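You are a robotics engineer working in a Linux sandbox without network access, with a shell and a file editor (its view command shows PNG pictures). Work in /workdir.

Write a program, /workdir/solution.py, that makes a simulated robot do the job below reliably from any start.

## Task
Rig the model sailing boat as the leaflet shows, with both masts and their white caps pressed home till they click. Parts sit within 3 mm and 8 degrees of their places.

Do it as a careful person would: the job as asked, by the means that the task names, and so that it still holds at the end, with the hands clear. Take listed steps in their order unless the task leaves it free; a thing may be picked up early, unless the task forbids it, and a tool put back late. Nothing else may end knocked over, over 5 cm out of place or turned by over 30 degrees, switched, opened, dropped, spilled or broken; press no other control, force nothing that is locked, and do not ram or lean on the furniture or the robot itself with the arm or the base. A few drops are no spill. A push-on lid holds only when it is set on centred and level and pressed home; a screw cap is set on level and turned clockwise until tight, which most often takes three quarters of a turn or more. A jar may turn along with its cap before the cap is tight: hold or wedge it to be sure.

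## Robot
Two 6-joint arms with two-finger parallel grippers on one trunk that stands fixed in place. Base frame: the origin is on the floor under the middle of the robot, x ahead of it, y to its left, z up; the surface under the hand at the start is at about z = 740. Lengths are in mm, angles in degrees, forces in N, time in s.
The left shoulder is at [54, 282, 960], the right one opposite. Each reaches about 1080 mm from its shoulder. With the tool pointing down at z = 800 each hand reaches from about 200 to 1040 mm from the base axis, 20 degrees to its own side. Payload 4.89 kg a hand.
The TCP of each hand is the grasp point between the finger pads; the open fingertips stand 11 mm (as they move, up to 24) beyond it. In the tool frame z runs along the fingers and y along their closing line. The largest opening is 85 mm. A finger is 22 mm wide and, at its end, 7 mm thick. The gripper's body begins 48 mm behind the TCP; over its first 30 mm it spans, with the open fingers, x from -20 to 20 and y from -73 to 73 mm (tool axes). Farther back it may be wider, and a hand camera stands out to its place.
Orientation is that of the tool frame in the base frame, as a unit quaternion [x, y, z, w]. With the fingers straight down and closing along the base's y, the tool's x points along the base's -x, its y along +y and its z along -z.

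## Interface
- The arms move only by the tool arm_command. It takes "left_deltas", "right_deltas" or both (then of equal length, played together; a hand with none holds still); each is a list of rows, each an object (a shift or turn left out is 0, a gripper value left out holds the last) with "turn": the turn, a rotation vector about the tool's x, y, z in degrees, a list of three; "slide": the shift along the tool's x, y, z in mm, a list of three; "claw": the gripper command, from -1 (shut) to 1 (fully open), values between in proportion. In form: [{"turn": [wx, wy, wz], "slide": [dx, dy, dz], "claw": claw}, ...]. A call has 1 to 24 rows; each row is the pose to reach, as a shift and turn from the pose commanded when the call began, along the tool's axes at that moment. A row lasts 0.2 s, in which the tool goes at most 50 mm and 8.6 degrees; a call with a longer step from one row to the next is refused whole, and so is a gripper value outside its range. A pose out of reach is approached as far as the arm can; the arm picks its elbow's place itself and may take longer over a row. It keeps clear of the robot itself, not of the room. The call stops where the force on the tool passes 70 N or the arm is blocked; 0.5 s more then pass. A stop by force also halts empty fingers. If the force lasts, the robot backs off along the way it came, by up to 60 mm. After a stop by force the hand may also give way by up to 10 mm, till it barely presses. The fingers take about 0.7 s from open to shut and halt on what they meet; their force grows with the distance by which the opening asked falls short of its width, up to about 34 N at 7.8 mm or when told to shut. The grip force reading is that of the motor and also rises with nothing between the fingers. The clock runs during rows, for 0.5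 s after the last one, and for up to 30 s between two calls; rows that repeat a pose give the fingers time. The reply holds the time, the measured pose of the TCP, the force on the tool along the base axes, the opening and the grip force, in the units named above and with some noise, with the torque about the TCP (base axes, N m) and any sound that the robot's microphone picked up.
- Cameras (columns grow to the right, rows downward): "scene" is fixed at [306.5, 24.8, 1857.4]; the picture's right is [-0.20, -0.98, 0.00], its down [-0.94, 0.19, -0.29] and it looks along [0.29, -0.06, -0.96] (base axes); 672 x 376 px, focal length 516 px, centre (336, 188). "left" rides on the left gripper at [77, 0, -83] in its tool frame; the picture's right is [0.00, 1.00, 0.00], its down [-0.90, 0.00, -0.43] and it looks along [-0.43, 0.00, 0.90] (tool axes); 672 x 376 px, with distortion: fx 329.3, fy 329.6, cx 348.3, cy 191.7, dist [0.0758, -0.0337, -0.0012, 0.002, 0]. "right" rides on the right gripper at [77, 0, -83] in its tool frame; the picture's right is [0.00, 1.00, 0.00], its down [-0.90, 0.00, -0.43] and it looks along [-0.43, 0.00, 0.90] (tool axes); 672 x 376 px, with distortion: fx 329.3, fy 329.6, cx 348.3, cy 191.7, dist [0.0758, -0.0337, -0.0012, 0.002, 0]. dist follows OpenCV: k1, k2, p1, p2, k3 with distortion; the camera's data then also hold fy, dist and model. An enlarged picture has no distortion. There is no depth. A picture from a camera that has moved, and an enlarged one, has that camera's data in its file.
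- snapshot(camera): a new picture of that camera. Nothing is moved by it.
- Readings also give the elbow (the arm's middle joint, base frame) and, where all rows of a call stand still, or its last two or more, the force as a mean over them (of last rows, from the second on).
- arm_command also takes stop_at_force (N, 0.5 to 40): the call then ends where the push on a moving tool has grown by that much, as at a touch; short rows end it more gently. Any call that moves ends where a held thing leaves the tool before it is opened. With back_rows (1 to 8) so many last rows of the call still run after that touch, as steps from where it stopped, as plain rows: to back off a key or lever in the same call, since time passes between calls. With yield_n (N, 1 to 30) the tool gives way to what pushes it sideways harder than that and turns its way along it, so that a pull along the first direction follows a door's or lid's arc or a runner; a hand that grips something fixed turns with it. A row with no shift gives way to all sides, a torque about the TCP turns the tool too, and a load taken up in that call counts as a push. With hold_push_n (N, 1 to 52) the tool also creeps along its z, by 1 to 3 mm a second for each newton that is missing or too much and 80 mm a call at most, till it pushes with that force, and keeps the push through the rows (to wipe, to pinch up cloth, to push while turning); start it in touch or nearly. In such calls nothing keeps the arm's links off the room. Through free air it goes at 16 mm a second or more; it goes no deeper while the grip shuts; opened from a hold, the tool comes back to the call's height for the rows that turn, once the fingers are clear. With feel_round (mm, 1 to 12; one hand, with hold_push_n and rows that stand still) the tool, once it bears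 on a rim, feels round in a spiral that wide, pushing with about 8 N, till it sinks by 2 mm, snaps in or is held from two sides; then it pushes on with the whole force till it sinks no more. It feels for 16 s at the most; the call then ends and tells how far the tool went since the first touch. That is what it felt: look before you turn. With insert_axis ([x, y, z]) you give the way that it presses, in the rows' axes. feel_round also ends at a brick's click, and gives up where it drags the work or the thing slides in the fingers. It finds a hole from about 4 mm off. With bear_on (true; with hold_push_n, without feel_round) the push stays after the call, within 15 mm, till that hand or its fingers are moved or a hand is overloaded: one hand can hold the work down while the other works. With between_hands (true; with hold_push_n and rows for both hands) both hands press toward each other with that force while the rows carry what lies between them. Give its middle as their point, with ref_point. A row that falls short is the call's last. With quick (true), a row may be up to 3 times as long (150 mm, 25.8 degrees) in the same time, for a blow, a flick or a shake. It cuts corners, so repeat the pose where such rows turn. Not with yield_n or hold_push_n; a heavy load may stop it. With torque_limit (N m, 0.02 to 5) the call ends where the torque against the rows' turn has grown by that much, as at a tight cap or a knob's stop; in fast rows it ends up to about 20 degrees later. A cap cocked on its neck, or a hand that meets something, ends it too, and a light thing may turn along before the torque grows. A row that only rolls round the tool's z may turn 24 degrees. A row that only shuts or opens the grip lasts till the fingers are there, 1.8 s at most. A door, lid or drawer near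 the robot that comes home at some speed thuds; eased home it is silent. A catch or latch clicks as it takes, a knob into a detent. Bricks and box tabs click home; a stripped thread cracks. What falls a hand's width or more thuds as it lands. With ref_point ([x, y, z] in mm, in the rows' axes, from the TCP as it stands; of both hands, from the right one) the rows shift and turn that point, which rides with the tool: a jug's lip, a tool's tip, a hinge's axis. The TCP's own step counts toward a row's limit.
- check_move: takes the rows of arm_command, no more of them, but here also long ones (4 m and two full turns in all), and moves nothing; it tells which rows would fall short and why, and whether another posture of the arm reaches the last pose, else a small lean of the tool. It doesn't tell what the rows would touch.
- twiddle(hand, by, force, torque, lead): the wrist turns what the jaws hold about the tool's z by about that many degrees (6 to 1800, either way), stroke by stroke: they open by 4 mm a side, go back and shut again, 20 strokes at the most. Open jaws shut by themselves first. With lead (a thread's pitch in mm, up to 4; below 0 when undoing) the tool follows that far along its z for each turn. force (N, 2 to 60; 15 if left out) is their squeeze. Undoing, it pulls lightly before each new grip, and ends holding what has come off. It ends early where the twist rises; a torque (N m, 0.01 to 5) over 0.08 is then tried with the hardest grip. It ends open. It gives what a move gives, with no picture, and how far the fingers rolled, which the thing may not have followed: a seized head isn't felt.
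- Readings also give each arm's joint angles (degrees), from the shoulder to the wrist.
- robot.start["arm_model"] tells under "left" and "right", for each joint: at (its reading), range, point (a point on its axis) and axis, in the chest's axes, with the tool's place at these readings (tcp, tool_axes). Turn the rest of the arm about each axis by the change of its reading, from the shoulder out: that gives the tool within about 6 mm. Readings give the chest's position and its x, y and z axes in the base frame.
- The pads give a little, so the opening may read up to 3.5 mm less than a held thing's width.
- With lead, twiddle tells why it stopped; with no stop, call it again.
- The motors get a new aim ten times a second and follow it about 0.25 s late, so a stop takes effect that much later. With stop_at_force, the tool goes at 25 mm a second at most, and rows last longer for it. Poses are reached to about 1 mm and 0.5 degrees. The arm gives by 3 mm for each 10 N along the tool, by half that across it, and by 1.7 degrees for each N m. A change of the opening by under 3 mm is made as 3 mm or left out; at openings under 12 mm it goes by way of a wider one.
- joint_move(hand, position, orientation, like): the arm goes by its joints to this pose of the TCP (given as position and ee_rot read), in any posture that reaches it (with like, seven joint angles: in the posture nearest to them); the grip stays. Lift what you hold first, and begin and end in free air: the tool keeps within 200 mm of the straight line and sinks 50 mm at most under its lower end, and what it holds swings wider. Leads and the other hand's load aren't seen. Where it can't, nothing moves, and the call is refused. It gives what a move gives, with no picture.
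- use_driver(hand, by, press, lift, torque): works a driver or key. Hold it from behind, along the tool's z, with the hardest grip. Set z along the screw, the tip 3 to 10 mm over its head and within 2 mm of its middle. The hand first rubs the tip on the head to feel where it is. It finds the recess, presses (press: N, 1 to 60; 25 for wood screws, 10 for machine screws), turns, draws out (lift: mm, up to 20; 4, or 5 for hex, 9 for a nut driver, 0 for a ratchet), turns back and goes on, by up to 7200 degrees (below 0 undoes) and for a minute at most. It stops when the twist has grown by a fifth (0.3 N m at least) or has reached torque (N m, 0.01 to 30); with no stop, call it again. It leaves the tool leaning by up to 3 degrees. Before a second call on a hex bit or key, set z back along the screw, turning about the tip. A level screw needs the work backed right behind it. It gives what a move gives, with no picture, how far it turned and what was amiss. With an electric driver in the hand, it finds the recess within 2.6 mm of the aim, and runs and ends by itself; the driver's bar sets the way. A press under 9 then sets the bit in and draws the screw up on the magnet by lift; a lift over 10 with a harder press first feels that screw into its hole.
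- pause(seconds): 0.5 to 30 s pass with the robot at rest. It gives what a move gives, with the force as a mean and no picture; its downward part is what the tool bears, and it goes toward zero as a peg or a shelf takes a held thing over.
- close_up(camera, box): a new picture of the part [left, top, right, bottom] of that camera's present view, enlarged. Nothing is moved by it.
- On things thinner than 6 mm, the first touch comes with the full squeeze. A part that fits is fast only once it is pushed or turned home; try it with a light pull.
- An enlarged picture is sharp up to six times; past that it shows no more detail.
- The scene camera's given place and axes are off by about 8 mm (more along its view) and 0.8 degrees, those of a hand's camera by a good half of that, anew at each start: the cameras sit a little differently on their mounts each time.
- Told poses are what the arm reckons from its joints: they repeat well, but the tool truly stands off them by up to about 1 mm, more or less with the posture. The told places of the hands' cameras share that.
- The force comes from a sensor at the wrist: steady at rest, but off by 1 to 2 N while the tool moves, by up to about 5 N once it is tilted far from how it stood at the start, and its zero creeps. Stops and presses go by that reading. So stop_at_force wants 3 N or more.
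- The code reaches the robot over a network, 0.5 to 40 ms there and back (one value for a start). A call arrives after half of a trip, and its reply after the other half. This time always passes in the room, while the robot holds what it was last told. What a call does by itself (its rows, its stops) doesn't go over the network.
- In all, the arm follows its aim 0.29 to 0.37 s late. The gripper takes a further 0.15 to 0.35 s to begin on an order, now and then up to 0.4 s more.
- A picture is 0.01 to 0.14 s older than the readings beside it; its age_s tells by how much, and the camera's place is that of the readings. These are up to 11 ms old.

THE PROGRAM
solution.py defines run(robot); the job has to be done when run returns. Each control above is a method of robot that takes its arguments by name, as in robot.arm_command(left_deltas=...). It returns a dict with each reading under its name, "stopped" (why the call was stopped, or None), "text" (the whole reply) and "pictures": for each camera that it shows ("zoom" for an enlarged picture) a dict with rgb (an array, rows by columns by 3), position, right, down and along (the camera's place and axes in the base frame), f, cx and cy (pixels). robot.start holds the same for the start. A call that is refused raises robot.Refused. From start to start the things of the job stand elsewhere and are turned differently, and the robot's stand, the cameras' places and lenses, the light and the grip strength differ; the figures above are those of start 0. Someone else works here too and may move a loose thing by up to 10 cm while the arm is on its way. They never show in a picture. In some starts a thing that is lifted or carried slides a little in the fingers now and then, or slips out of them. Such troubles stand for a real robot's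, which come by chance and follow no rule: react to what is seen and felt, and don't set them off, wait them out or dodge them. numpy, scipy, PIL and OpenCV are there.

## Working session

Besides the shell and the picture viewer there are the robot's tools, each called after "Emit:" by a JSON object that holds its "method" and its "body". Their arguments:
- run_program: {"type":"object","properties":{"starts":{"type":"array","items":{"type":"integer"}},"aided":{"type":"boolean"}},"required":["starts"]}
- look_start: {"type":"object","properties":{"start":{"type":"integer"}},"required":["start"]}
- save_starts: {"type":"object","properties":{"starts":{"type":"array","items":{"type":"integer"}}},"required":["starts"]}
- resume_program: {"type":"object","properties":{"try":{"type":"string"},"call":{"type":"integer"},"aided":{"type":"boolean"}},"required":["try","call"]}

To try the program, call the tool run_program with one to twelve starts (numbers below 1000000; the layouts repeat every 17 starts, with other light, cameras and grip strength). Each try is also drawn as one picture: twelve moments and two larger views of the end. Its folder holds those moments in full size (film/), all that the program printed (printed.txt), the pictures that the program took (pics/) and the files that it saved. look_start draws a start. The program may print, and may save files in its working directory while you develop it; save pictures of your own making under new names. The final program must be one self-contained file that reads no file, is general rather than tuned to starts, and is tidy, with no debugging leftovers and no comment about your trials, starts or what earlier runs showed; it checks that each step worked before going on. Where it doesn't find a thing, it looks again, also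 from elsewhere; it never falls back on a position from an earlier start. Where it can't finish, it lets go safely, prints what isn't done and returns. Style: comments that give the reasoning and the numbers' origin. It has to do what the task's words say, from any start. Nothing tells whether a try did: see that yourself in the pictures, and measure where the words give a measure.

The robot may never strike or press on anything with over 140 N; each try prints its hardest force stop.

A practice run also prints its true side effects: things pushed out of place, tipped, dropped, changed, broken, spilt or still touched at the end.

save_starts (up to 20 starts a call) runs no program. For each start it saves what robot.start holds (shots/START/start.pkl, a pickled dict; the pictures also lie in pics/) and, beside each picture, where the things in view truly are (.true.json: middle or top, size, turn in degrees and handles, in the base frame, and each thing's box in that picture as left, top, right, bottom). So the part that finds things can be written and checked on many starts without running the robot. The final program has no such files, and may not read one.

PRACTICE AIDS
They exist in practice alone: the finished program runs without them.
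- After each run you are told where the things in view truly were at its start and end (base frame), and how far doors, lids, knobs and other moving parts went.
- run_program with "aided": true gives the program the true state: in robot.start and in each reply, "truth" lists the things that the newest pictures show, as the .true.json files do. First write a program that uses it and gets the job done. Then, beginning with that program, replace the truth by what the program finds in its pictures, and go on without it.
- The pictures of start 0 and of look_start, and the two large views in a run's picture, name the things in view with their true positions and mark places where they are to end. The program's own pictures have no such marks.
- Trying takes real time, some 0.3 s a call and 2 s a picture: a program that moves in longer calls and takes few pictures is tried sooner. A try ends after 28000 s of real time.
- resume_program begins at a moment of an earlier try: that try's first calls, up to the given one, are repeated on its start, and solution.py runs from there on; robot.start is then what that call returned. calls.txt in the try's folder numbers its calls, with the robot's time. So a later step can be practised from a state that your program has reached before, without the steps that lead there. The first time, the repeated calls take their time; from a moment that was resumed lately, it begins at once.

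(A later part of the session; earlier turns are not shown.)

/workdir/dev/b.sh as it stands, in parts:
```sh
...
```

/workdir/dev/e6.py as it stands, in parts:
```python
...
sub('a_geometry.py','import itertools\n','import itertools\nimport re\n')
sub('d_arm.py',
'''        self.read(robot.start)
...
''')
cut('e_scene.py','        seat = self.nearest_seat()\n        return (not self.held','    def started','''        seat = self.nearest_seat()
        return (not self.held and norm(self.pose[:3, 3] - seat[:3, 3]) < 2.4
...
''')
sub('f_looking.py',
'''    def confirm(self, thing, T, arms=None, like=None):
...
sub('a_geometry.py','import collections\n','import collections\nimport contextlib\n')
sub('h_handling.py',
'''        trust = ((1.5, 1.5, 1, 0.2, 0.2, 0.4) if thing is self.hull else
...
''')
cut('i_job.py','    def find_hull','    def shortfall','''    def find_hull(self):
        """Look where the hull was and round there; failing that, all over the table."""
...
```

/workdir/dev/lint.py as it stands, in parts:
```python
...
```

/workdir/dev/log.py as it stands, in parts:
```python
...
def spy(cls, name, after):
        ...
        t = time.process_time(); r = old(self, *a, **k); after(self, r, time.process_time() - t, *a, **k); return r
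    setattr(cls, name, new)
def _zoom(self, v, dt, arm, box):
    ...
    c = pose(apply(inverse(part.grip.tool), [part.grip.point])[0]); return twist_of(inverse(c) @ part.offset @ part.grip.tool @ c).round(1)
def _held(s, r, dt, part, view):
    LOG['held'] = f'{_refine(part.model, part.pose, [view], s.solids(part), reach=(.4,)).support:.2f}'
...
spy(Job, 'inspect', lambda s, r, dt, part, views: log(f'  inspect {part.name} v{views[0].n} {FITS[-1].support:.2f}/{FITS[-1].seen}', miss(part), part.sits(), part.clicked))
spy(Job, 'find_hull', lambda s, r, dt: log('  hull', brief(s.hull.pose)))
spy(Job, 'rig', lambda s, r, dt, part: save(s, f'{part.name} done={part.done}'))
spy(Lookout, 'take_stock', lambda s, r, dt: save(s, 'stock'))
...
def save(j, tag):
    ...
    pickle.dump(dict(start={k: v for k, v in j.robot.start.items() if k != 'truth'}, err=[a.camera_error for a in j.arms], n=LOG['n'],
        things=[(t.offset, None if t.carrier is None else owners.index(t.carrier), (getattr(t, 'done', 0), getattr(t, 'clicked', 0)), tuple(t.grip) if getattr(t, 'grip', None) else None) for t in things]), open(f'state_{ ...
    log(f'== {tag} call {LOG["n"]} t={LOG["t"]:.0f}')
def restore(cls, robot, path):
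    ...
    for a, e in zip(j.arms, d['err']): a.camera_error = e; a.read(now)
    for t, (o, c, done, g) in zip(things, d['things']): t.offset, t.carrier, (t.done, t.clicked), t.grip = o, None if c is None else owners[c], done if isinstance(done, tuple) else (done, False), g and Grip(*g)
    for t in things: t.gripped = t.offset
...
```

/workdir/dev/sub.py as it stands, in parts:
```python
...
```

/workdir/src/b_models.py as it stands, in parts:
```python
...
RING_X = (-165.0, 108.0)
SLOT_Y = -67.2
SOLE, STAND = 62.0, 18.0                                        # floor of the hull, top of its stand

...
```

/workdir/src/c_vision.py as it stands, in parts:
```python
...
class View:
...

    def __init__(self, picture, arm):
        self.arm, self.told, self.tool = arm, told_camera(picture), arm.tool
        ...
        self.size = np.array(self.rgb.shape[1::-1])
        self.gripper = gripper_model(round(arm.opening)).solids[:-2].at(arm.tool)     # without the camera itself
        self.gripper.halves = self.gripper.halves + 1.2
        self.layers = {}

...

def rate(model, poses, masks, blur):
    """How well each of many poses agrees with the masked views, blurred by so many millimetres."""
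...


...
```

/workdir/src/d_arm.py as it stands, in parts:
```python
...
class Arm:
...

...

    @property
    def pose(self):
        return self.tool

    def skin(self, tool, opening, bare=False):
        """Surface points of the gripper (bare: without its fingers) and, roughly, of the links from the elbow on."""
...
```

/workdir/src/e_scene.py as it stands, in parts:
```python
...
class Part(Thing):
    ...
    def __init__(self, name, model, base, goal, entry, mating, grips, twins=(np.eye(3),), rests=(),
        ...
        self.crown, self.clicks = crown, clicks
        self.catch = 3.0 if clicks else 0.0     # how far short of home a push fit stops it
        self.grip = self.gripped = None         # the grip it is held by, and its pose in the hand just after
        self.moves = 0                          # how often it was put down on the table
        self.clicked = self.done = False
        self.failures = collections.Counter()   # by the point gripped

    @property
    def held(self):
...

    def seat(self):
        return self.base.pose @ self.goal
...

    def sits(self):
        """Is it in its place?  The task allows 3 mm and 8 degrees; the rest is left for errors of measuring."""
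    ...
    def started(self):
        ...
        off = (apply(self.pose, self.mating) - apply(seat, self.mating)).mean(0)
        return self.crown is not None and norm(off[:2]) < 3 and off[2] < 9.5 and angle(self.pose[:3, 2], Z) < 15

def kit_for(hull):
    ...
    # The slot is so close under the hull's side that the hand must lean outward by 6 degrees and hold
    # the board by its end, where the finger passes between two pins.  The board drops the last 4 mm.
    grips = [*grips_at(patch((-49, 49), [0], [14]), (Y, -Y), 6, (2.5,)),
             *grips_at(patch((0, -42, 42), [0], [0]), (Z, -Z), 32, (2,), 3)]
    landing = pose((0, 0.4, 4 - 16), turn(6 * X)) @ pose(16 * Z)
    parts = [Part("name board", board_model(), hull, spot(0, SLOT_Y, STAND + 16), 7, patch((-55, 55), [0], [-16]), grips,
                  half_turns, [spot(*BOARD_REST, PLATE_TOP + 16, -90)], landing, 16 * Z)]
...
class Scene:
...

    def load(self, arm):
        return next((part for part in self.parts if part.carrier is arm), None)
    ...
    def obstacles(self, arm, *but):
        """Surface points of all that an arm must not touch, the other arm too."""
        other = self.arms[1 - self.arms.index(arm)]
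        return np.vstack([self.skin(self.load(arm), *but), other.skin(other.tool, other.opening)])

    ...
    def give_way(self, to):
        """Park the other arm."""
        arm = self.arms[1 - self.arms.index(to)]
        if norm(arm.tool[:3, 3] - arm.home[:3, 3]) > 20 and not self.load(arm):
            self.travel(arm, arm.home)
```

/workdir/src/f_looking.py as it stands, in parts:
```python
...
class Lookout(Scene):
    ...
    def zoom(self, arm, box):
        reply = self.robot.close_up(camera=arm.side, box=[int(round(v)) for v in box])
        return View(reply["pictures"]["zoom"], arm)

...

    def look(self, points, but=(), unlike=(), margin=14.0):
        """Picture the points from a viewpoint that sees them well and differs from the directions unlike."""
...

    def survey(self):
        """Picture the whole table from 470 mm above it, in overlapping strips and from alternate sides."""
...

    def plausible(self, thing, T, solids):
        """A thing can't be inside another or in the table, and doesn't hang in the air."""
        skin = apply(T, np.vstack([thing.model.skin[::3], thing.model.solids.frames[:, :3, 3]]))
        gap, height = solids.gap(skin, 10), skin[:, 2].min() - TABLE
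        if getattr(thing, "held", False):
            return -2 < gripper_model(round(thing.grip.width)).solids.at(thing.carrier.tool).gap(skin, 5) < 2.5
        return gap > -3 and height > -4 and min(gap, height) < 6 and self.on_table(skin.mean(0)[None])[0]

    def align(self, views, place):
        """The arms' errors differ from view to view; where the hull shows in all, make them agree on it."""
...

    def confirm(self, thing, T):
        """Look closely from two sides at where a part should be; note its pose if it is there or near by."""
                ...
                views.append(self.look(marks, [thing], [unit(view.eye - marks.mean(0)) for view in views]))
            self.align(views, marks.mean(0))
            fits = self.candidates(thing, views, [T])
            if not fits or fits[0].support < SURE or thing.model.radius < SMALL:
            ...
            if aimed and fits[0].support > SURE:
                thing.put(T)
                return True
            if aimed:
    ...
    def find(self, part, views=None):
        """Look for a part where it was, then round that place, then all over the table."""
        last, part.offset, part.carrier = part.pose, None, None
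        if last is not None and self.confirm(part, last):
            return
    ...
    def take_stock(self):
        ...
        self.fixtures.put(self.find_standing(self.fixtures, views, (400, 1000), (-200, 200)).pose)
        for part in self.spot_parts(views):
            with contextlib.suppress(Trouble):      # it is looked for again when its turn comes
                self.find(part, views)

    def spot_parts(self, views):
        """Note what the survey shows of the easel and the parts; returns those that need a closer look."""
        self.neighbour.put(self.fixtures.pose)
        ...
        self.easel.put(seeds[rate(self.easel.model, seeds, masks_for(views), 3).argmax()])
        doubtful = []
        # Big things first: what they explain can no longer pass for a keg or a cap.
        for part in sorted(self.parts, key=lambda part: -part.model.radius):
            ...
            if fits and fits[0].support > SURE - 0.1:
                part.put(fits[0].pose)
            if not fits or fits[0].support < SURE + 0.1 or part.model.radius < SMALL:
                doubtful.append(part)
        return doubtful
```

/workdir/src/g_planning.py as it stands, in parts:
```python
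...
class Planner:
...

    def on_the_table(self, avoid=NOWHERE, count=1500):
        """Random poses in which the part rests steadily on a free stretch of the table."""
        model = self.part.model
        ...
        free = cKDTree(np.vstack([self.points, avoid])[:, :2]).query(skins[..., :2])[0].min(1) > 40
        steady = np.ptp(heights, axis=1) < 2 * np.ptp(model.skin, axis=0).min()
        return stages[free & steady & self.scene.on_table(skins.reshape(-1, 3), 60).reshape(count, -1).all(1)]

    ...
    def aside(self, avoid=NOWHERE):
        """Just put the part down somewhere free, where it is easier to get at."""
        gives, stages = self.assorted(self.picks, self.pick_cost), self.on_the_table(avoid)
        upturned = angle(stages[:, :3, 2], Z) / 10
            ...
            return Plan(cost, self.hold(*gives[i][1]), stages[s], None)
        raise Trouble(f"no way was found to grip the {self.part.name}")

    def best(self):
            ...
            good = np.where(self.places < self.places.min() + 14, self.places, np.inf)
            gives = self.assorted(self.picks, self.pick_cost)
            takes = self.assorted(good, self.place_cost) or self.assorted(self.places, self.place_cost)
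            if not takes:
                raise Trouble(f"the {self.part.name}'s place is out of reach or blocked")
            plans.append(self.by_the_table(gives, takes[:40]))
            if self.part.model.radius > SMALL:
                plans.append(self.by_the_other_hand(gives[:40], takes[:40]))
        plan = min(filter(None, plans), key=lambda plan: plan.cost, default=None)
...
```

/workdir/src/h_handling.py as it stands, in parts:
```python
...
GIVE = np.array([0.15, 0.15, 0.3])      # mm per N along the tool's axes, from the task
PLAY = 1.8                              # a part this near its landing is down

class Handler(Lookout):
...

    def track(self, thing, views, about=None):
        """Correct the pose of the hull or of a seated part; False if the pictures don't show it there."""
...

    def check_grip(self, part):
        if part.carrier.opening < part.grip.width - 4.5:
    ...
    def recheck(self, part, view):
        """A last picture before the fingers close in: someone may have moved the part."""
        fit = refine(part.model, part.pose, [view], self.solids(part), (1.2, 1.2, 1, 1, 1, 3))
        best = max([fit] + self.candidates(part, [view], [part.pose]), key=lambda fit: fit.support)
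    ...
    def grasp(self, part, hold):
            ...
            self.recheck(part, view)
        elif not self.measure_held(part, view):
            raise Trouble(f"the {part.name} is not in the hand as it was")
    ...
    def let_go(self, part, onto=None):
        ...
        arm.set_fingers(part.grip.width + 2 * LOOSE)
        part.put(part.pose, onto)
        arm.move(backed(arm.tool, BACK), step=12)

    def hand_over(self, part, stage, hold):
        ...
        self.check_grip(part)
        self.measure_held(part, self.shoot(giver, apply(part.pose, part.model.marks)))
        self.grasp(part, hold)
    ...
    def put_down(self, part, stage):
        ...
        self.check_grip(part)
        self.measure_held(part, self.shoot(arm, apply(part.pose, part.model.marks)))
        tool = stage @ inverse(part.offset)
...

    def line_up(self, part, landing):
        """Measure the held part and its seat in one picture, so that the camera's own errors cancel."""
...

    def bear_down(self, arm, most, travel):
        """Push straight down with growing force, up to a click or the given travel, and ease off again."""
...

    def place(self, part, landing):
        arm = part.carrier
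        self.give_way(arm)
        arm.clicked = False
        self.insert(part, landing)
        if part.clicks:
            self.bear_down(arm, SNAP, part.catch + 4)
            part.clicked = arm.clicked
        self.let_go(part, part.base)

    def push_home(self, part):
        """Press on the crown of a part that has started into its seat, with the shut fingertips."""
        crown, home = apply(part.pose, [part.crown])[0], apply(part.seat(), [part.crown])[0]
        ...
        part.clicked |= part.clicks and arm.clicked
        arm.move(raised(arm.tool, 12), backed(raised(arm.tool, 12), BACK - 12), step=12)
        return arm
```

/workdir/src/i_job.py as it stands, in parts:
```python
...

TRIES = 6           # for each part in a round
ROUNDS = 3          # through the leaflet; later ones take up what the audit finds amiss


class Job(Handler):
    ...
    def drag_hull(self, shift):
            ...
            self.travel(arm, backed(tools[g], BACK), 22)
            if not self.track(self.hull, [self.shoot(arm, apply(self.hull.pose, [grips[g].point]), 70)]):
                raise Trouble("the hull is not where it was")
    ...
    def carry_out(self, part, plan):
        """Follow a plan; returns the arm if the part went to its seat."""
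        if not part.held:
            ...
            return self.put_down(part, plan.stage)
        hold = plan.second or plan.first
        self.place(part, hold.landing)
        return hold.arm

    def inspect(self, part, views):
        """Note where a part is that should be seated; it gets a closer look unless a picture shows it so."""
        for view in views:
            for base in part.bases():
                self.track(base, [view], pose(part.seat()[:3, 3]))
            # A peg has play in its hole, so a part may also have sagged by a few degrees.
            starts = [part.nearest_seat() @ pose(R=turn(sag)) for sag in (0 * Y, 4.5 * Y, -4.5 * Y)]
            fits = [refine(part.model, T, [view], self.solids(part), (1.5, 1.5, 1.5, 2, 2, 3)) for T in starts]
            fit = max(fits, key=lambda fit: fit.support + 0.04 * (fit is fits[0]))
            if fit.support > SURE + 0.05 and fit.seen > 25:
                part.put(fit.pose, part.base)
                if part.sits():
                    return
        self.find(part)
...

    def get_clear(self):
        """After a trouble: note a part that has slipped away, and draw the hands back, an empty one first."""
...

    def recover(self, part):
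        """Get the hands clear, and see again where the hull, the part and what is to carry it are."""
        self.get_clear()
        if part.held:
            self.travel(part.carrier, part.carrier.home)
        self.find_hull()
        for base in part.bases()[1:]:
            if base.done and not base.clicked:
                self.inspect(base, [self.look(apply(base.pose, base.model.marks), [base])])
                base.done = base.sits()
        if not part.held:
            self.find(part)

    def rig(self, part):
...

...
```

View /tmp/m.png

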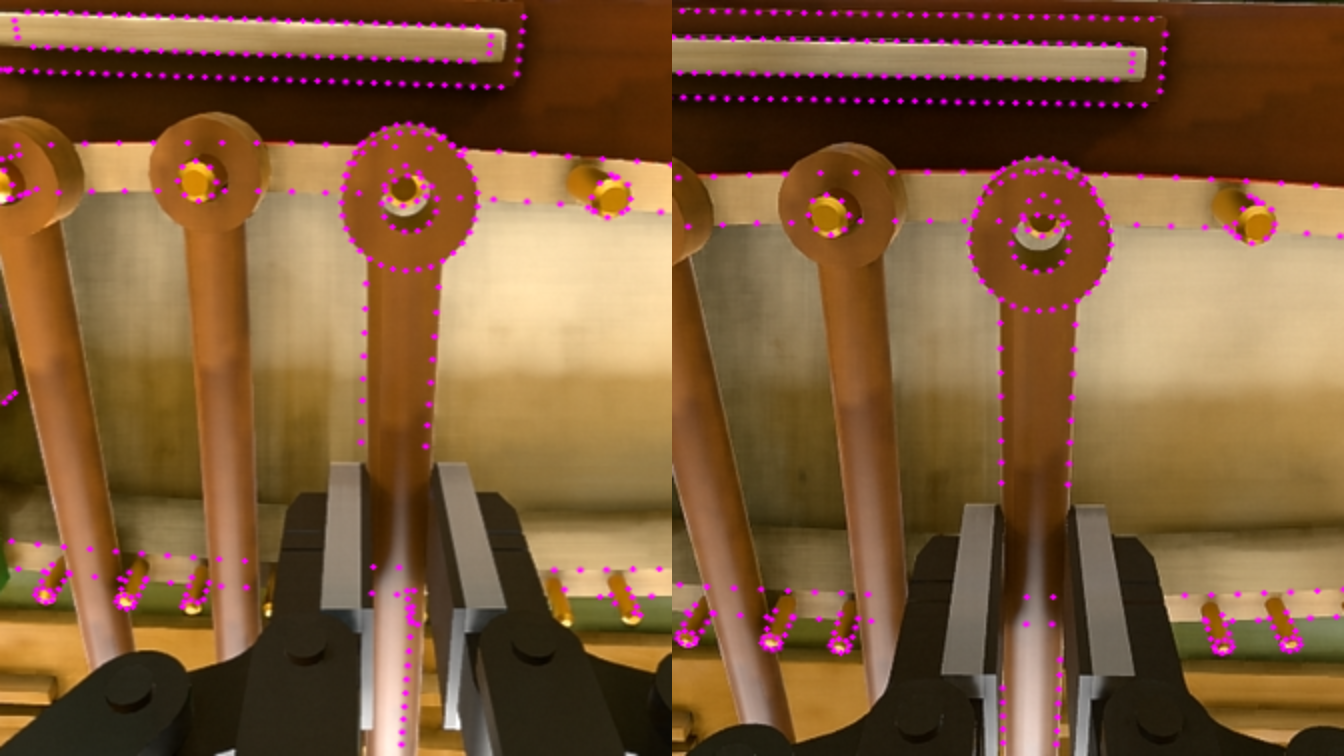

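```bash
cd /workdir/dev; cat > e7.py <<'E'
from sub import *
sub('c_vision.py',
'''    def __init__(self, picture, arm):''','''    def __init__(self, picture, arm, other_hand=Solids()):''',
'''        self.gripper = gripper_model(round(arm.opening)).solids[:-2].at(arm.tool)     # without the camera itself
''','''        self.gripper = gripper_model(round(arm.opening)).solids[:-2].at(arm.tool) + other_hand     # but not the camera itself
''',
'''def rate(model, poses, masks, blur):''','''def polish(model, T, views, others, trust, about=None, expected=None, tries=10):
    """The best refinement from several starts: shading lines leave false fits a millimetre from the true one."""
    about = pose(apply(T, model.middle[None])[0]) if about is None else about
    expected = T if expected is None else expected
    fits = [refine(model, T, views, others, trust, about, expected)]
    for twist in RANDOM.normal(size=(tries, 6)) * trust * np.linspace(0, 0.8, tries)[:, None]:
        start = about @ nudge(twist) @ inverse(about) @ (expected if len(fits) % 2 else fits[0].pose)
        fits.append(refine(model, start, views, others, trust, about, expected, (1.2, 0.8, 0.5, 0.4)))
    return max(fits, key=lambda fit: fit.support + 0.01 * (fit is fits[0]))


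def rate(model, poses, masks, blur):''')
sub('d_arm.py','''    def skin(self, tool, opening, bare=False):''','''    @property
    def hand(self):
        return gripper_model(round(self.opening)).solids.at(self.tool)

    def skin(self, tool, opening, bare=False):''')
sub('e_scene.py',
'''        self.clicked = self.done = False
''','''        self.clicked = self.done = False
        self.doubtful = True                    # it has to be looked for before it is touched
        self.tries = 0
''',
'''    def sits(self):''','''    def note(self, T):
        """Take it to be at T; if that is its seat, it rides there, in the one of its symmetries that the goal names."""
        self.put(T)
        self.doubtful = False
        if self.base.offset is not None and self.sits():
            self.put(T @ inverse(self.nearest_seat()) @ self.seat(), self.base)

    def sits(self):''',
'norm(off[:2]) < 3 and','norm(off[:2]) < 4.5 and',
'''The board drops the last 4 mm.''','''The board drops the last 2 mm.''',
'''pose((0, 0.4, 4 - 16), turn(6 * X))''','''pose((0, 0.4, 2 - 16), turn(6 * X))''',
'''spot(0, SLOT_Y, STAND + 16)''','''spot(0, SLOT_Y, SLOT_FLOOR + 16)''',
'''        self.catch = 3.0 if clicks else 0.0     # how far short of home a push fit stops it
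''','',
'''    def load(self, arm):''','''    def other(self, arm):
        return self.arms[1 - self.arms.index(arm)]

    def load(self, arm):''',
'''        other = self.arms[1 - self.arms.index(arm)]
''','''        other = self.other(arm)
''',
'''        arm = self.arms[1 - self.arms.index(to)]
''','''        arm = self.other(to)
''')
sub('b_models.py','SLOT_Y = -67.2\n','SLOT_Y, SLOT_FLOOR = -67.2, 20.0\n')
sub('f_looking.py',
'''        return View(reply["pictures"]["zoom"], arm)''','''        return View(reply["pictures"]["zoom"], arm, self.other(arm).hand)''',
'''        if getattr(thing, "held", False):
            return -2 < gripper_model(round(thing.grip.width)).solids.at(thing.carrier.tool).gap(skin, 5) < 2.5
''','''        if thing.held:
            return -2 < gripper_model(round(thing.grip.width)).solids.at(thing.carrier.tool).gap(skin, 5) < 2.5
        if thing.base.offset is not None and norm(T[:3, 3] - thing.seat()[:3, 3]) < 9:
            return True     # the models have no holes for pins and pegs
''',
'''    def plausible(self, thing, T, solids):
        """A thing can't''','''    def plausible(self, thing, T, solids):
        """A part can't''',
'''                part.put(fits[0].pose)
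            if not fits or fits[0].support < SURE + 0.1 or part.model.radius < SMALL:
                doubtful.append(part)
        return doubtful
''','''                part.put(fits[0].pose)
                part.doubtful = fits[0].support < SURE + 0.1 or part.model.radius < SMALL
''',
'''        doubtful = []
''','',
'''easel and the parts; returns those that need a closer look."""''','''easel and the parts."""''',
'''        for part in self.spot_parts(views):
            with contextlib.suppress(Trouble):      # it is looked for again when its turn comes
                self.find(part, views)
''','''        self.spot_parts(views)
        for part in sorted(self.parts, key=lambda part: -part.model.radius):
            if part.doubtful:
                with contextlib.suppress(Trouble):      # it is looked for again when its turn comes
                    self.find(part, views)
''',
'''                thing.put(T)
                return True''','''                thing.note(T)
                return True''',
'''        last, part.offset, part.carrier = part.pose, None, None
''','''        last, part.doubtful = part.pose, True
''',
'''            self.align(views, marks.mean(0))
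''','''            if thing.offset is not None and norm(marks.mean(0) - thing.seat()[:3, 3]) < 120:
                self.agree(views, thing.bases(), thing.seat()[:3, 3])
''')
cut('f_looking.py','    def align(self','    def confirm(','''    def agree(self, views, things, place):
        """Correct the poses of the hull and of what sits on it by the first view, and the other views by them.

        The arms' errors differ by a millimetre or two from view to view; this takes them out round the
        given place.  Tells for each thing whether it is where it was thought to be, or out of sight.
        """
        there = []
        for thing in things:
            play = HULL_PLAY if thing is self.hull else (2, 2, 0.3, 0.7, 0.7, 3) if thing.clicks else (0.6, 0.6, 0.3, 0.3, 0.3, 0.7)
            for view in views:
                trust = play if view is views[0] else (1.5, 1.5, 1.5, 0.1, 0.1, 0.1)
                fit = refine(thing.model, thing.pose, [view], self.solids(thing), trust, pose(place))
                if view is views[0]:
                    there.append(fit.support > SURE - 0.1 or fit.seen < 60)
                    if fit.support > SURE - 0.1:
                        thing.put(fit.pose, thing.carrier)
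                elif fit.support > SURE - 0.1:
                    view.told = thing.pose @ inverse(fit.pose) @ view.told
        return there

''')
cut('f_looking.py','    def look(self','    def survey','''    def take_post(self, points, but=(), unlike=(), margin=14.0, apart=32.0, avoid=NOWHERE):
        """Bring a free arm's camera to where it sees the points well, apart degrees from the directions unlike."""
        target = points.mean(0)
        distance = 170 + 1.2 * (norm(points - target).max() + margin)
        options = []
        for arm in [arm for arm in self.arms if not self.load(arm)]:
            for further in (0, 70, 150):
                tools, ways = self.viewpoints(arm, target, distance + further)
                cost = (further / 6 + angle(ways, Z) / 3 + angle(tools[:, :3, 2], -Z) / 4 + norm(tools[:, :3, 3] - arm.tool[:3, 3]) / 40
                        + abs(arm.posture(tools)[1] - arm.posture(arm.tool)[1]) / 12)
                for way in unlike:
                    cost += 2 * np.maximum(apart - angle(ways, way), 0)
                options += [(c, arm, tool) for c, tool in zip(cost, tools)]
        busy = [arm for arm in self.arms if self.load(arm)]
        solids = sum((arm.hand for arm in busy), self.solids(*but))
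        skin, best = np.vstack([self.skin(), avoid] + [arm.skin(arm.tool, arm.opening) for arm in busy]), (np.inf,)
        for cost, arm, tool in sorted(options, key=lambda option: option[0])[:600]:
            if cost > best[0]:
                break
            cost += 80 * solids.hide(points, (tool @ CAMERA)[:3, 3]).mean()
            if cost < best[0] and self.clearance(arm, tool[None], 85, skin) > 28:
                best = cost, arm, tool
        if len(best) == 1:
            raise Trouble("no viewpoint")
        self.give_way(best[1])
        self.travel(*best[1:], 60)
        return best[1]

    def look(self, points, but=(), unlike=(), margin=14.0):
        return self.shoot(self.take_post(points, but, unlike, margin), points, margin)

''')
cut('h_handling.py','    def track(','    def check_grip','''    def measure_held(self, part, views):
        """Find how a part sits in the fingers: it can slide and swing in the plane of the pads, and roll if round."""
        arm, solids = part.carrier, self.solids(part)
        rods = part.model.solids[part.model.solids.rounds & (abs(2 * part.model.solids.halves[:, 0] - part.grip.width) < 1)]
        y = arm.tool[:3, 1]
        z = unit(np.cross((part.pose @ rods.frames[0])[:3, 2], y)) if len(rods.frames) else arm.tool[:3, 2]
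        about = pose(apply(part.pose, [part.grip.point])[0], np.column_stack([np.cross(y, z), y, z]))
        trust = (1.5, 0.7, 1.5, 2 if len(rods.frames) else 0.6, 3, 0.6) if views[0].arm is arm else (2.5, 2, 2.5, 2, 4, 2)
        fit = polish(part.model, part.pose, views, solids, trust, about, arm.tool @ part.gripped)
        if fit.support < 0.75 and fit.seen > 10:
            slides = RANDOM.normal(size=(3000, 6)) * (7, 0, 7, 3, 14, 1) * RANDOM.random((3000, 1))
            seeds = about @ pose(slides[:, :3], turn(slides[:, 3:])) @ inverse(about) @ part.pose
            for T in search(part.model, seeds, masks_for(views), 2.5, 12):
                slid = refine(part.model, T, views, solids, trust, about)
                if slid.support > max(fit.support + 0.07, SURE) and slid.seen > fit.seen / 2 and self.plausible(part, slid.pose, solids):
                    fit = slid
        if fit.support > SURE - 0.15:
            part.put(fit.pose, arm)
        if fit.support > SURE and (len(views) > 1 or norm(fit.pose[:3, 3] - (arm.tool @ part.gripped)[:3, 3]) > 4):
            part.gripped = part.offset
        return fit.support > SURE - 0.15 or fit.seen < 30

''')
sub('h_handling.py',
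'''        fit = refine(part.model, part.pose, [view], self.solids(part), (1.2, 1.2, 1, 1, 1, 3))''','''        fit = polish(part.model, part.pose, [view], self.solids(part), (1.2, 1.2, 1, 1, 1, 3))''',
'''        elif not self.measure_held(part, view):''','''        elif not self.measure_held(part, [view]):''',
'''self.measure_held(part, self.shoot(giver, apply(part.pose, part.model.marks)))''','''self.measure_held(part, [self.shoot(giver, apply(part.pose, part.model.marks))])''',
'''self.measure_held(part, self.shoot(arm, apply(part.pose, part.model.marks)))''','''self.measure_held(part, [self.shoot(arm, apply(part.pose, part.model.marks))])''',
'PLAY = 1.8 ','PLAY = 2.6 ',
'''        part.put(part.pose, onto)
''','''        part.put(part.pose, onto)
        part.doubtful = True
''')
cut('h_handling.py','    def line_up(','    def bear_down','''    def line_up(self, part, landing, watchers):
        """Measure the held part and its seat in the same pictures, so that the cameras' own errors cancel."""
        self.check_grip(part)
        seat = part.seat() @ landing
        near = part.model.marks[norm(part.model.marks[:, None] - part.mating).min(1) < 70]
        views = [self.shoot(arm, np.vstack([apply(part.pose, near), apply(seat, part.mating)]), 24) for arm in watchers]
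        # Only the thing that is to carry the part has to be in plain sight.
        if not self.agree(views, part.bases(), seat[:3, 3])[-1]:
            raise Trouble(f"the {part.base.name} is not where it was")
        if not self.measure_held(part, views):
            raise Trouble(f"the {part.name} is not in the hand as it was")

    def post_watcher(self, part, landing):
        """The hand's own camera can't tell depth, so the free arm watches from the side, if it can get there."""
        arm, seat = part.carrier, part.seat() @ landing
        tool = seat @ inverse(part.offset)
        joint = np.vstack([apply(raised(seat, part.entry + height), part.mating) for height in (0, 4, 10)])
        lower = part.model.skin[norm(part.model.skin[:, None] - part.mating).min(1) < 25]
        points = np.vstack([joint, apply(raised(seat, part.entry + 4), lower[::len(lower) // 12])])
        swept = np.vstack([arm.skin(T, arm.opening + 2 * LOOSE) for T in (tool, backed(tool, BACK))])
        with contextlib.suppress(Trouble):
            return [arm, self.take_post(points, [part], [unit((tool @ CAMERA)[:3, 3] - joint.mean(0))], 24, 55, swept)]
        return [arm]

    def insert(self, part, landing):
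        """Lower a held part into its seat, lining it up anew where it stops short; returns the arms that watch."""
        arm = part.carrier

        def tool_at(height):
            return raised(part.seat() @ landing, height) @ inverse(part.offset)

        def heights():
            return (apply(part.pose, part.mating) - apply(part.seat() @ landing, part.mating))[:, 2]

        self.travel(arm, tool_at(part.entry + RISE))
        self.line_up(part, landing, [arm])
        arm.glide(tool_at(part.entry + 12), step=3, stop_at_force=6)
        watchers, rim = self.post_watcher(part, landing), part.entry
        for attempt in range(4):
            # The joints stick by half a millimetre when they reverse, so each correction goes with a step down.
            self.line_up(part, landing, watchers)
            arm.glide(tool_at(rim + 4), step=2, stop_at_force=6)
            self.line_up(part, landing, watchers)
            arm.glide(tool_at(rim + 1), tool_at(-3), stop_at_force=5)
            # Feeling round drags the light hull along unless the part only stands on a rim.
            if attempt and heights().min() > part.entry - 2:
                arm.send([arm.tool] * 2, hold_push_n=9, feel_round=3, insert_axis=(-arm.tool[2, :3]).tolist())
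            self.line_up(part, landing, watchers)
            if heights().max() < PLAY or arm.clicked:
                return watchers
            rim = min(heights().max(), part.entry)
            arm.glide(raised(arm.tool, 3), tool_at(rim + 9), step=2, stop_at_force=8)
        raise Trouble(f"the {part.name} does not go into its place")

''')
cut('h_handling.py','    def place(','    def push_home','''    def place(self, part, landing):
        arm = part.carrier
        self.give_way(arm)
        arm.clicked = False
        watchers = self.insert(part, landing)
        if part.clicks:
            self.bear_down(arm, SNAP, 3)    # past that the grip is sliding, as it does from about 22 N
            part.clicked = arm.clicked
        self.let_go(part, part.base)
        return watchers

''')
sub('h_handling.py','''BACK - 12), step=12)
        return arm
''','''BACK - 12), step=12)
        return [arm]
''')
sub('i_job.py',
'''            if not self.track(self.hull, [self.shoot(arm, apply(self.hull.pose, [grips[g].point]), 70)]):''',
'''            wall = apply(self.hull.pose, [grips[g].point])
            if not self.agree([self.shoot(arm, wall, 70)], [self.hull], wall[0])[0]:''',
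'''returns the arm if the part went to its seat."""''','''if the part went to its seat, returns the arms that look at it."""''',
'''        hold = plan.second or plan.first
        self.place(part, hold.landing)
        return hold.arm
''','''        return self.place(part, (plan.second or plan.first).landing)
''',
'''TRIES = 6           # for each part in a round
ROUNDS = 3          # through the leaflet; later ones take up what the audit finds amiss
''','''TRIES = 10          # steps for each part: one is the rule, a change of grip or a push home takes another
''')
cut('i_job.py','    def inspect','    def get_clear','''    def inspect(self, part, views):
        """Note where a part is that should be seated; it gets a closer look unless the pictures show it so."""
        part.doubtful = True
        if not self.agree(views, part.bases(), part.seat()[:3, 3])[0]:
            self.find_hull()
        else:
            fit = polish(part.model, part.nearest_seat(), views, self.solids(part), (1.5, 1.5, 1.5, 3, 3, 3))
            if fit.support > SURE + 0.05 and fit.seen > 25:
                part.note(fit.pose)
        if part.doubtful or not part.sits():
            self.find(part)

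''')
cut('i_job.py','    def recover','def run(robot)','''    def recover(self, part):
        """Get the hands clear, and see again where the hull and what is to carry the part are."""
        self.get_clear()
        if part.held:
            self.travel(part.carrier, part.carrier.home)
        part.doubtful = not part.held
        self.find_hull()
        for base in part.bases()[1:]:
            if base.done and not self.is_fast(base):
                self.inspect(base, [self.look(apply(base.pose, base.model.marks), [base])])
                base.done = base.sits()

    def is_fast(self, part):
        """What has clicked stays, and a mast holds its thwart down."""
        return any(other.clicked and (other is part or other.base is part) for other in self.parts)

    def advance(self, part):
        """One step toward the part's seat, from whatever state it is in."""
        if part.doubtful and not part.held:
            self.find(part)
        if part is self.parts[0] and not part.held and not part.started():
            self.draw_hull_near()
        watchers = None
        if part.held or not (part.sits() or part.started()):
            watchers = self.carry_out(part, Planner(self, part).best())
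        elif not part.sits() or part.clicked != part.clicks:
            watchers = self.push_home(part)
        if watchers:
            self.inspect(part, [self.shoot(arm, apply(part.seat(), part.model.marks), 25) for arm in watchers])
        part.done = part.sits() and part.clicked == part.clicks

    def put_by(self, part):
        """Lay a held part on the table, to free the hand."""
        self.get_clear()
        if part.held:
            self.carry_out(part, Planner(self, part).aside())

    def audit(self):
        """See that the parts that only lie in place still do."""
        self.find_hull()
        for part in self.parts:
            if part.done and not self.is_fast(part):
                marks = apply(part.pose, part.model.marks)
                if not self.seen_in_place(part):
                    with contextlib.suppress(Trouble):
                        self.inspect(part, [self.look(marks, [part])])
                    part.done = part.sits() and not part.doubtful

    def seen_in_place(self, part):
        """A quick check from where a camera happens to be."""
        marks = apply(part.pose, part.model.marks)
        for arm in self.arms:
            q = apply(inverse(arm.tool @ CAMERA), marks)
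            if (abs(q[:, :2]) < q[:, 2:] * (0.9, 0.45)).all() and q[:, 2].max() < 330:
                views = [self.shoot(arm, marks, 25)]
                self.agree(views, part.bases(), part.pose[:3, 3])
                fit = polish(part.model, part.pose, views, self.solids(part), (0.7, 0.7, 0.5, 0.7, 0.7, 0.7))
                return fit.support > SURE + 0.05 and fit.seen > 40
        return False

    def park(self):
        self.get_clear()
        for arm in self.arms:
            self.give_way(arm)

    def attempt(self, step, *args, times=3):
        """Carry out a step, telling of its troubles; False if it keeps failing."""
        for _ in range(times):
            try:
                step(*args)
                return True
            except (Trouble, self.robot.Refused) as trouble:
                print(f"{step.__name__}: {trouble}")
        return False

    def next_part(self):
        """The first part in the leaflet that is still to do and can be done; the hands are freed of any other."""
        part = next((part for part in self.parts if not part.done and part.tries < TRIES
                     and all(base.done for base in part.bases()[1:])), None)
        for other in self.parts:
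            if other.held and other is not part and not self.attempt(self.put_by, other):
                return None
        return part

    def work(self):
        if not self.attempt(self.take_stock):
            return
        for _ in range(3):
            while part := self.next_part():
                part.tries += 1
                if not self.attempt(self.advance, part, times=1):
                    self.attempt(self.recover, part, times=2)
            self.attempt(self.audit)
            if not self.next_part():
                break
        self.attempt(self.park)


''')
sub('g_planning.py',
'''        steady = np.ptp(heights, axis=1) < 2 * np.ptp(model.skin, axis=0).min()
        return stages[free & steady &''','''        steady = np.ptp(heights, axis=1) < 2 * np.ptp(model.skin, axis=0).min()
        return stages[free & (steady | anyhow) &''',
'''    def on_the_table(self, avoid=NOWHERE, count=1500):
        """Random poses in which the part rests steadily on a free stretch of the table."""''','''    def on_the_table(self, avoid=NOWHERE, anyhow=False, count=1500):
        """Random poses in which the part stands or lies on a free stretch of the table: steadily, or anyhow."""''')
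cut('g_planning.py','        gives, stages = self.assorted(self.picks, self.pick_cost), self.on_the_table(avoid)','        raise Trouble(f"no way was','''        gives = self.assorted(self.picks, self.pick_cost)
        for anyhow in (False, self.part.held):
            stages = self.on_the_table(avoid, anyhow)
            upturned = angle(stages[:, :3, 2], Z) / 10
            for cost, (i, s) in ranked(self.strains(gives, stages) + upturned, lambda i, s: self.room(*gives[i][1], stages[s]), 3000):
                return Plan(cost, self.hold(*gives[i][1]), stages[s], None)
''')
s=open('log.py').read()
a=s.index('def _held'); b=s.index("spy(Job, 'find_hull'")
s=s[:a]+'''def _held(s, r, dt, part, views):
    LOG['held'] = '/'.join(f'{_refine(part.model, part.pose, [v], s.solids(part), reach=(.4,)).support:.2f}' for v in views)
    for v in views: LOG['views'][v.n].update(things={t.name: t.pose for t in s.known()}, told=v.told)
    if views[0].arm is not part.carrier or not r: log(f'  held v{views[0].n} {r} {LOG["held"]} hand', inhand(part))
spy(Handler, 'measure_held', _held)
def _line(s, r, dt, part, landing, w):
    T = part.seat() @ landing; m = (apply(part.pose, part.mating) - apply(T, part.mating)).round(1)
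    log(f'  line v{len(LOG["views"])-len(w)} #{LOG["n"]} {LOG["held"]} miss', *m, 'hand', inhand(part))
spy(Handler, 'line_up', _line)
def _insp(s, r, dt, part, views):
    for v in views: LOG['views'][v.n].update(things={t.name: t.pose for t in s.known()}, told=v.told)
    pickle.dump(LOG['views'], open('views.pkl', 'wb'))
    log(f'  inspect {part.name} v{views[0].n}{"+" * (len(views) - 1)}', 'REFOUND' * (views[-1].n < len(LOG['views']) - 1), '/'.join(f'{_refine(part.model, part.pose, [v], s.solids(part), reach=(.4,)).support:.2f}' for v in views), miss(part), part.sits(), 'clicked' * part.clicked)
spy(Job, 'inspect', _insp)
'''+s[b:]
s=s.replace("spy(Job, 'rig', lambda s, r, dt, part: save(s, f'{part.name} done={part.done}'))","spy(Job, 'advance', lambda s, r, dt, part: save(s, f'{part.name} done={part.done}'))\nspy(Job, 'recover', lambda s, r, dt, part: save(s, 'recovered'))")
s=s.replace("    setattr(cls, name, new)","    new.__name__ = name; setattr(cls, name, new)")
s=s.replace("(getattr(t, 'done', 0), getattr(t, 'clicked', 0))","(getattr(t, 'done', 0), getattr(t, 'clicked', 0), getattr(t, 'doubtful', 0))")
s=s.replace("t.offset, t.carrier, (t.done, t.clicked), t.grip = o, None if c is None else owners[c], done if isinstance(done, tuple) else (done, False), g and Grip(*g)","t.offset, t.carrier, (t.done, t.clicked, t.doubtful), t.grip = o, None if c is None else owners[c], (done + (False,))[:3], g and Grip(*g)")
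open('log.py','w').write(s)
E
python3 e7.py; cat > rs.sh <<'E'
#!/bin/sh
# rs.sh RUN CALL : build a dev solution that resumes from a checkpoint
cat > /workdir/dev/run2.py <<EOF
def run(robot):
    j=restore(Job,Spy(robot),'/workdir/runs/$1/state_$2.pkl'); j.take_stock=lambda:0
    $3
    j.work(); print('left:',[p.name for p in j.parts if not p.done])
EOF
/workdir/dev/b.sh run2
E
chmod +x rs.sh; ./b.sh run3; grep -n "track\|\.catch" ../src/*.py
```

```text
lint [] 2254
```

```bash
cd /workdir/dev; cat > e8.py <<'E'
from sub import *
sub('e_scene.py','''        if self.base.offset is not None and self.sits():''','''        if self.ready and self.sits():''',
'''    def seat(self):''','''    @property
    def ready(self):
        """Is all in place that is to carry it?"""
        return all(base.done for base in self.bases()[1:])

    def seat(self):''')
sub('f_looking.py','if thing.base.offset is not None and norm(T','if thing.ready and norm(T','if thing.offset is not None and norm(marks','if thing.ready and norm(marks')
cut('i_job.py','                marks = apply(part.pose, part.model.marks)\n                if not self.seen','    def park','''                with contextlib.suppress(Trouble):
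                    self.inspect(part, [self.look(apply(part.pose, part.model.marks), [part])])
                part.done = part.sits() and not part.doubtful

''')
sub('i_job.py','''polish(part.model, part.nearest_seat(), views''','''polish(part.model, part.pose if part.done else part.nearest_seat(), views''',
'''part.tries < TRIES
                     and all(base.done for base in part.bases()[1:])), None)''','''part.ready and part.tries < TRIES), None)''')
E
python3 e8.py; ./b.sh run3; cat > lg.sh <<'E'
#!/bin/sh
# lg.sh RUN : the notable lines of a log
grep -v "cand \|line v\|F by as much\|picked \|done=True" /workdir/runs/$1/log.txt | grep -v "inspect.*\] True" | awk '!/ plan /|| $0 ~ /stage/' | cut -c1-${2:-170}
E
chmod +x lg.sh
```

```text
lint [] 2244
```

Emit:
{"method": "run_program", "body": {"starts": [17,19]}}

```text
start 17: the program ran to its end; ended at 1194 s after 648 calls; force stops 0; side effects: none; picture: runs/020_start17/film.png
truly, at the start (base frame, mm): model boat hull middle [575.0, -16.0, 790.0], turned -90.0 degrees; hiking pole middle [716.0, 400.0, 763.0], turned -90.0 degrees; hiking pole middle [716.0, 368.0, 763.0], turned -90.0 degrees; hiking pole middle [716.0, 336.0, 763.0], turned -90.0 degrees; hiking pole middle [716.0, 304.0, 763.0], turned -90.0 degrees; hiking pole middle [716.0, 272.0, 763.0], turned -90.0 degrees; hiking pole middle [716.0, 240.0, 763.0], turned -90.0 degrees; thwart middle [763.0, 146.0, 761.0], turned -85.0 degrees; thwart middle [765.0, 95.0, 761.0], turned -90.0 degrees; thwart middle [762.0, 47.0, 761.0], turned -91.0 degrees; water keg middle [693.0, -142.0, 751.0], turned 88.0 degrees; water keg middle [726.0, -213.0, 766.0], turned 154.0 degrees; name board middle [765.0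, -165.0, 764.0], turned -90.0 degrees; steering oar middle [520.0, -384.0, 782.0], turned -90.0 degrees; mainsail middle [777.0, -371.0, 750.0], turned 179.0 degrees; foresail middle [606.0, -395.0, 837.0], turned -90.0 degrees
truly, at the end (base frame, mm): model boat hull middle [575.0, -16.0, 790.0], turned -90.0 degrees; hiking pole middle [609.0, 115.0, 830.0], turned -90.0 degrees; hiking pole middle [605.0, 83.0, 830.0], turned -90.0 degrees; hiking pole middle [605.0, 52.0, 830.0], turned -90.0 degrees; hiking pole middle [603.0, 18.0, 830.0], turned -90.0 degrees; hiking pole middle [604.0, -12.0, 830.0], turned -90.0 degrees; hiking pole middle [605.0, -45.0, 830.0], turned -90.0 degrees; thwart middle [579.0, -165.0, 828.0], turned 90.0 degrees; thwart middle [579.0, -80.0, 828.0], turned -90.0 degrees; thwart middle [579.0, 191.0, 828.0], turned 90.0 degrees; water keg middle [580.0, -123.0, 821.0], turned -158.0 degrees; water keg middle [580.0, 151.0, 821.0], turned 94.0 degrees; name board middle [513.0, -14.0, 776.0], turned -90.0 degrees; steering oar middle [579.0, 242.0, 832.0], turned -90.0 degrees; mainsail middle [546.0, -20.0, 905.0], turned -91.0 degrees; foresail middle [558.0, -127.0, 890.0], turned -90.0 degrees
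advance: no way was found to grip the mainsail's cap
recover: the hull was not found
recover: the hull was not found
The boat is rigged.

start 19: the program ran to its end; ended at 1058 s after 571 calls; force stops 0; side effects: none; picture: runs/020_start19/film.png
truly, at the start (base frame, mm): model boat hull middle [627.0, 67.0, 790.0], turned -88.0 degrees; hiking pole middle [791.0, 506.0, 763.0], turned -87.0 degrees; hiking pole middle [766.0, 468.0, 763.0], turned -90.0 degrees; hiking pole middle [766.0, 436.0, 763.0], turned -90.0 degrees; hiking pole middle [766.0, 404.0, 763.0], turned -90.0 degrees; hiking pole middle [766.0, 372.0, 763.0], turned -90.0 degrees; hiking pole middle [766.0, 340.0, 763.0], turned -90.0 degrees; thwart middle [808.0, 242.0, 761.0], turned -90.0 degrees; thwart middle [815.0, 195.0, 761.0], turned -90.0 degrees; thwart middle [815.0, 139.0, 761.0], turned -90.0 degrees; water keg middle [777.0, -26.0, 766.0], turned 104.0 degrees; water keg middle [761.0, -74.0, 758.0], turned 173.0 degrees; name board middle [815.0, -65.0, 764.0], turned -90.0 degrees; steering oar middle [570.0, -284.0, 782.0], turned -90.0 degrees; mainsail middle [867.0, -256.0, 750.0], turned 173.0 degrees; foresail middle [656.0, -295.0, 837.0], turned -90.0 degrees
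truly, at the end (base frame, mm): model boat hull middle [627.0, 67.0, 790.0], turned -88.0 degrees; hiking pole middle [657.0, 199.0, 830.0], turned -89.0 degrees; hiking pole middle [656.0, 167.0, 830.0], turned -89.0 degrees; hiking pole middle [655.0, 135.0, 830.0], turned -89.0 degrees; hiking pole middle [654.0, 103.0, 830.0], turned -89.0 degrees; hiking pole middle [655.0, 71.0, 830.0], turned -89.0 degrees; hiking pole middle [657.0, 39.0, 830.0], turned -89.0 degrees; thwart middle [635.0, -81.0, 828.0], turned -89.0 degrees; thwart middle [633.0, 4.0, 828.0], turned -89.0 degrees; thwart middle [626.0, 274.0, 828.0], turned -88.0 degrees; water keg middle [634.0, -39.0, 821.0], turned -105.0 degrees; water keg middle [627.0, 233.0, 821.0], turned -52.0 degrees; name board middle [565.0, 67.0, 776.0], turned -88.0 degrees; steering oar middle [624.0, 325.0, 832.0], turned -88.0 degrees; mainsail middle [597.0, 62.0, 905.0], turned -89.0 degrees; foresail middle [613.0, -44.0, 890.0], turned -89.0 degrees
The boat is rigged.
```

```bash
cd /workdir; dev/lg.sh 020_start17; echo; dev/lg.sh 020_start19; grep -A12 "plan mainsail's" runs/020_start19/log.txt | grep -v cand | cut -c1-150
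```

```text
== stock call 78 t=166
 plan mainsail cost 45 8s right pt [0.  0.  5.5] w15 c0 tilt 3 stage [ 521.6   72.6 1052. ] yaw 0.3 tilt 49.4 left pt [  0.   0. 152.] w12 c0 tilt 1
  held v176 True 0.74 hand [-0.9 -0.8  1.6 -0.2  0.4 -0.1]
   #429  [579.2, -80.8, 1001.2] F[1.9, -0.9, 8.3] o12.1  heard: snap
   #456  [580.8, -164.9, 969.3] F[-0.2, -0.1, 13.3] o11.5 
   #457  [581.6, -164.9, 969.0] F[0.0, 0.6, 19.9] o11.5 
   #458  [580.4, -164.8, 967.0] F[-3.4, -1.3, 24.8] o11.5  heard: snap
   #459  [580.3, -164.9, 967.0] F[1.5, 1.5, 9.3] o11.5 
!! #464 advance: no way was found to grip the mainsail's cap
!! #505 recover: the hull was not found
!! #545 recover: the hull was not found
   #571  [580.2, -80.2, 1023.8] F[-1.6, -0.1, 8.8] o17.6  heard: snap
   #605  [579.9, -164.8, 993.4] F[-2.7, -1.3, 10.5] o17.6  heard: snap
  hull [580.5 -14.7 740.4] yaw -90.1 tilt 0.1
!! #648 The boat is rigged.

== stock call 74 t=163
 plan mainsail cost 66 7s right pt [0.  0.  5.5] w15 c30 tilt 3 stage [ 490.8  -57.9 1017.5] yaw -18.1 tilt 43.8 left pt [  0.   0. 152.] w12 c0 tilt 1
  held v170 True 0.72 hand [-0.2 -1.2  0.3  0.3  0.5 -0.1]
   #419  [633.4, 5.7, 1000.6] F[-1.0, 0.3, 12.2] o12.1 
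   #420  [634.2, 4.6, 999.4] F[2.1, -3.5, 15.6] o12.1  heard: snap
   #421  [634.2, 4.6, 999.4] F[1.8, -2.7, 8.1] o12.1 
   #449  [635.1, -80.8, 969.0] F[-1.1, 0.1, 10.6] o12.1 
   #450  [635.2, -81.0, 967.7] F[-0.4, -0.2, 16.5] o12.1  heard: snap
   #451  [635.1, -81.1, 967.7] F[1.0, 0.6, 8.2] o12.1 
   #481  [633.0, 4.4, 1024.7] F[-0.4, -0.8, 9.4] o17.6  heard: snap
   #514  [635.4, -80.8, 994.2] F[-2.9, -0.3, 9.2] o17.6  heard: snap
  hull [631.5  68.5 740. ] yaw -88.6 tilt 0.0
!! #571 The boat is rigged.
 plan mainsail's cap cost 0 0s right pt [0. 0. 8.] w18 c0 tilt 0  right pt [0. 0. 8.] w18 c0 tilt 0
 picked mainsail's cap #464 o17.6
  line v191 #468 0.61 miss [ 0.2 -0.5 34.3] hand [-1.4  0.2  1.2  0.1  2.3 -0.1]
  line v192 #473 0.58/0.72 miss [ 0.4 -0.5 22.2] hand [-1.1  0.2  1.1  0.1  0.2 -0.1]
  line v194 #476 0.58/0.70 miss [ 0.1  0.5 14.1] hand [-1.1  0.   1.1  0.   0.7 -0.2]
   #477  [632.6, 4.7, 1025.8] F[-0.1, 0.2, 1.0] o17.6 F by as much as was asked; the commanded pose now 
  line v196 #479 0.57/0.16 miss [-0.4  0.4  1.6] hand [-0.9 -0.1  0.3 -0.   4.  -0.2]
   #481  [633.0, 4.4, 1024.7] F[-0.4, -0.8, 9.4] o17.6  heard: snap
  inspect mainsail's cap v198+ REFOUND 0.56/0.33 [ 0.6  0.   0.6 -0.   0.3  2.7] True clicked
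== mainsail's cap done=True call 493 t=926
```

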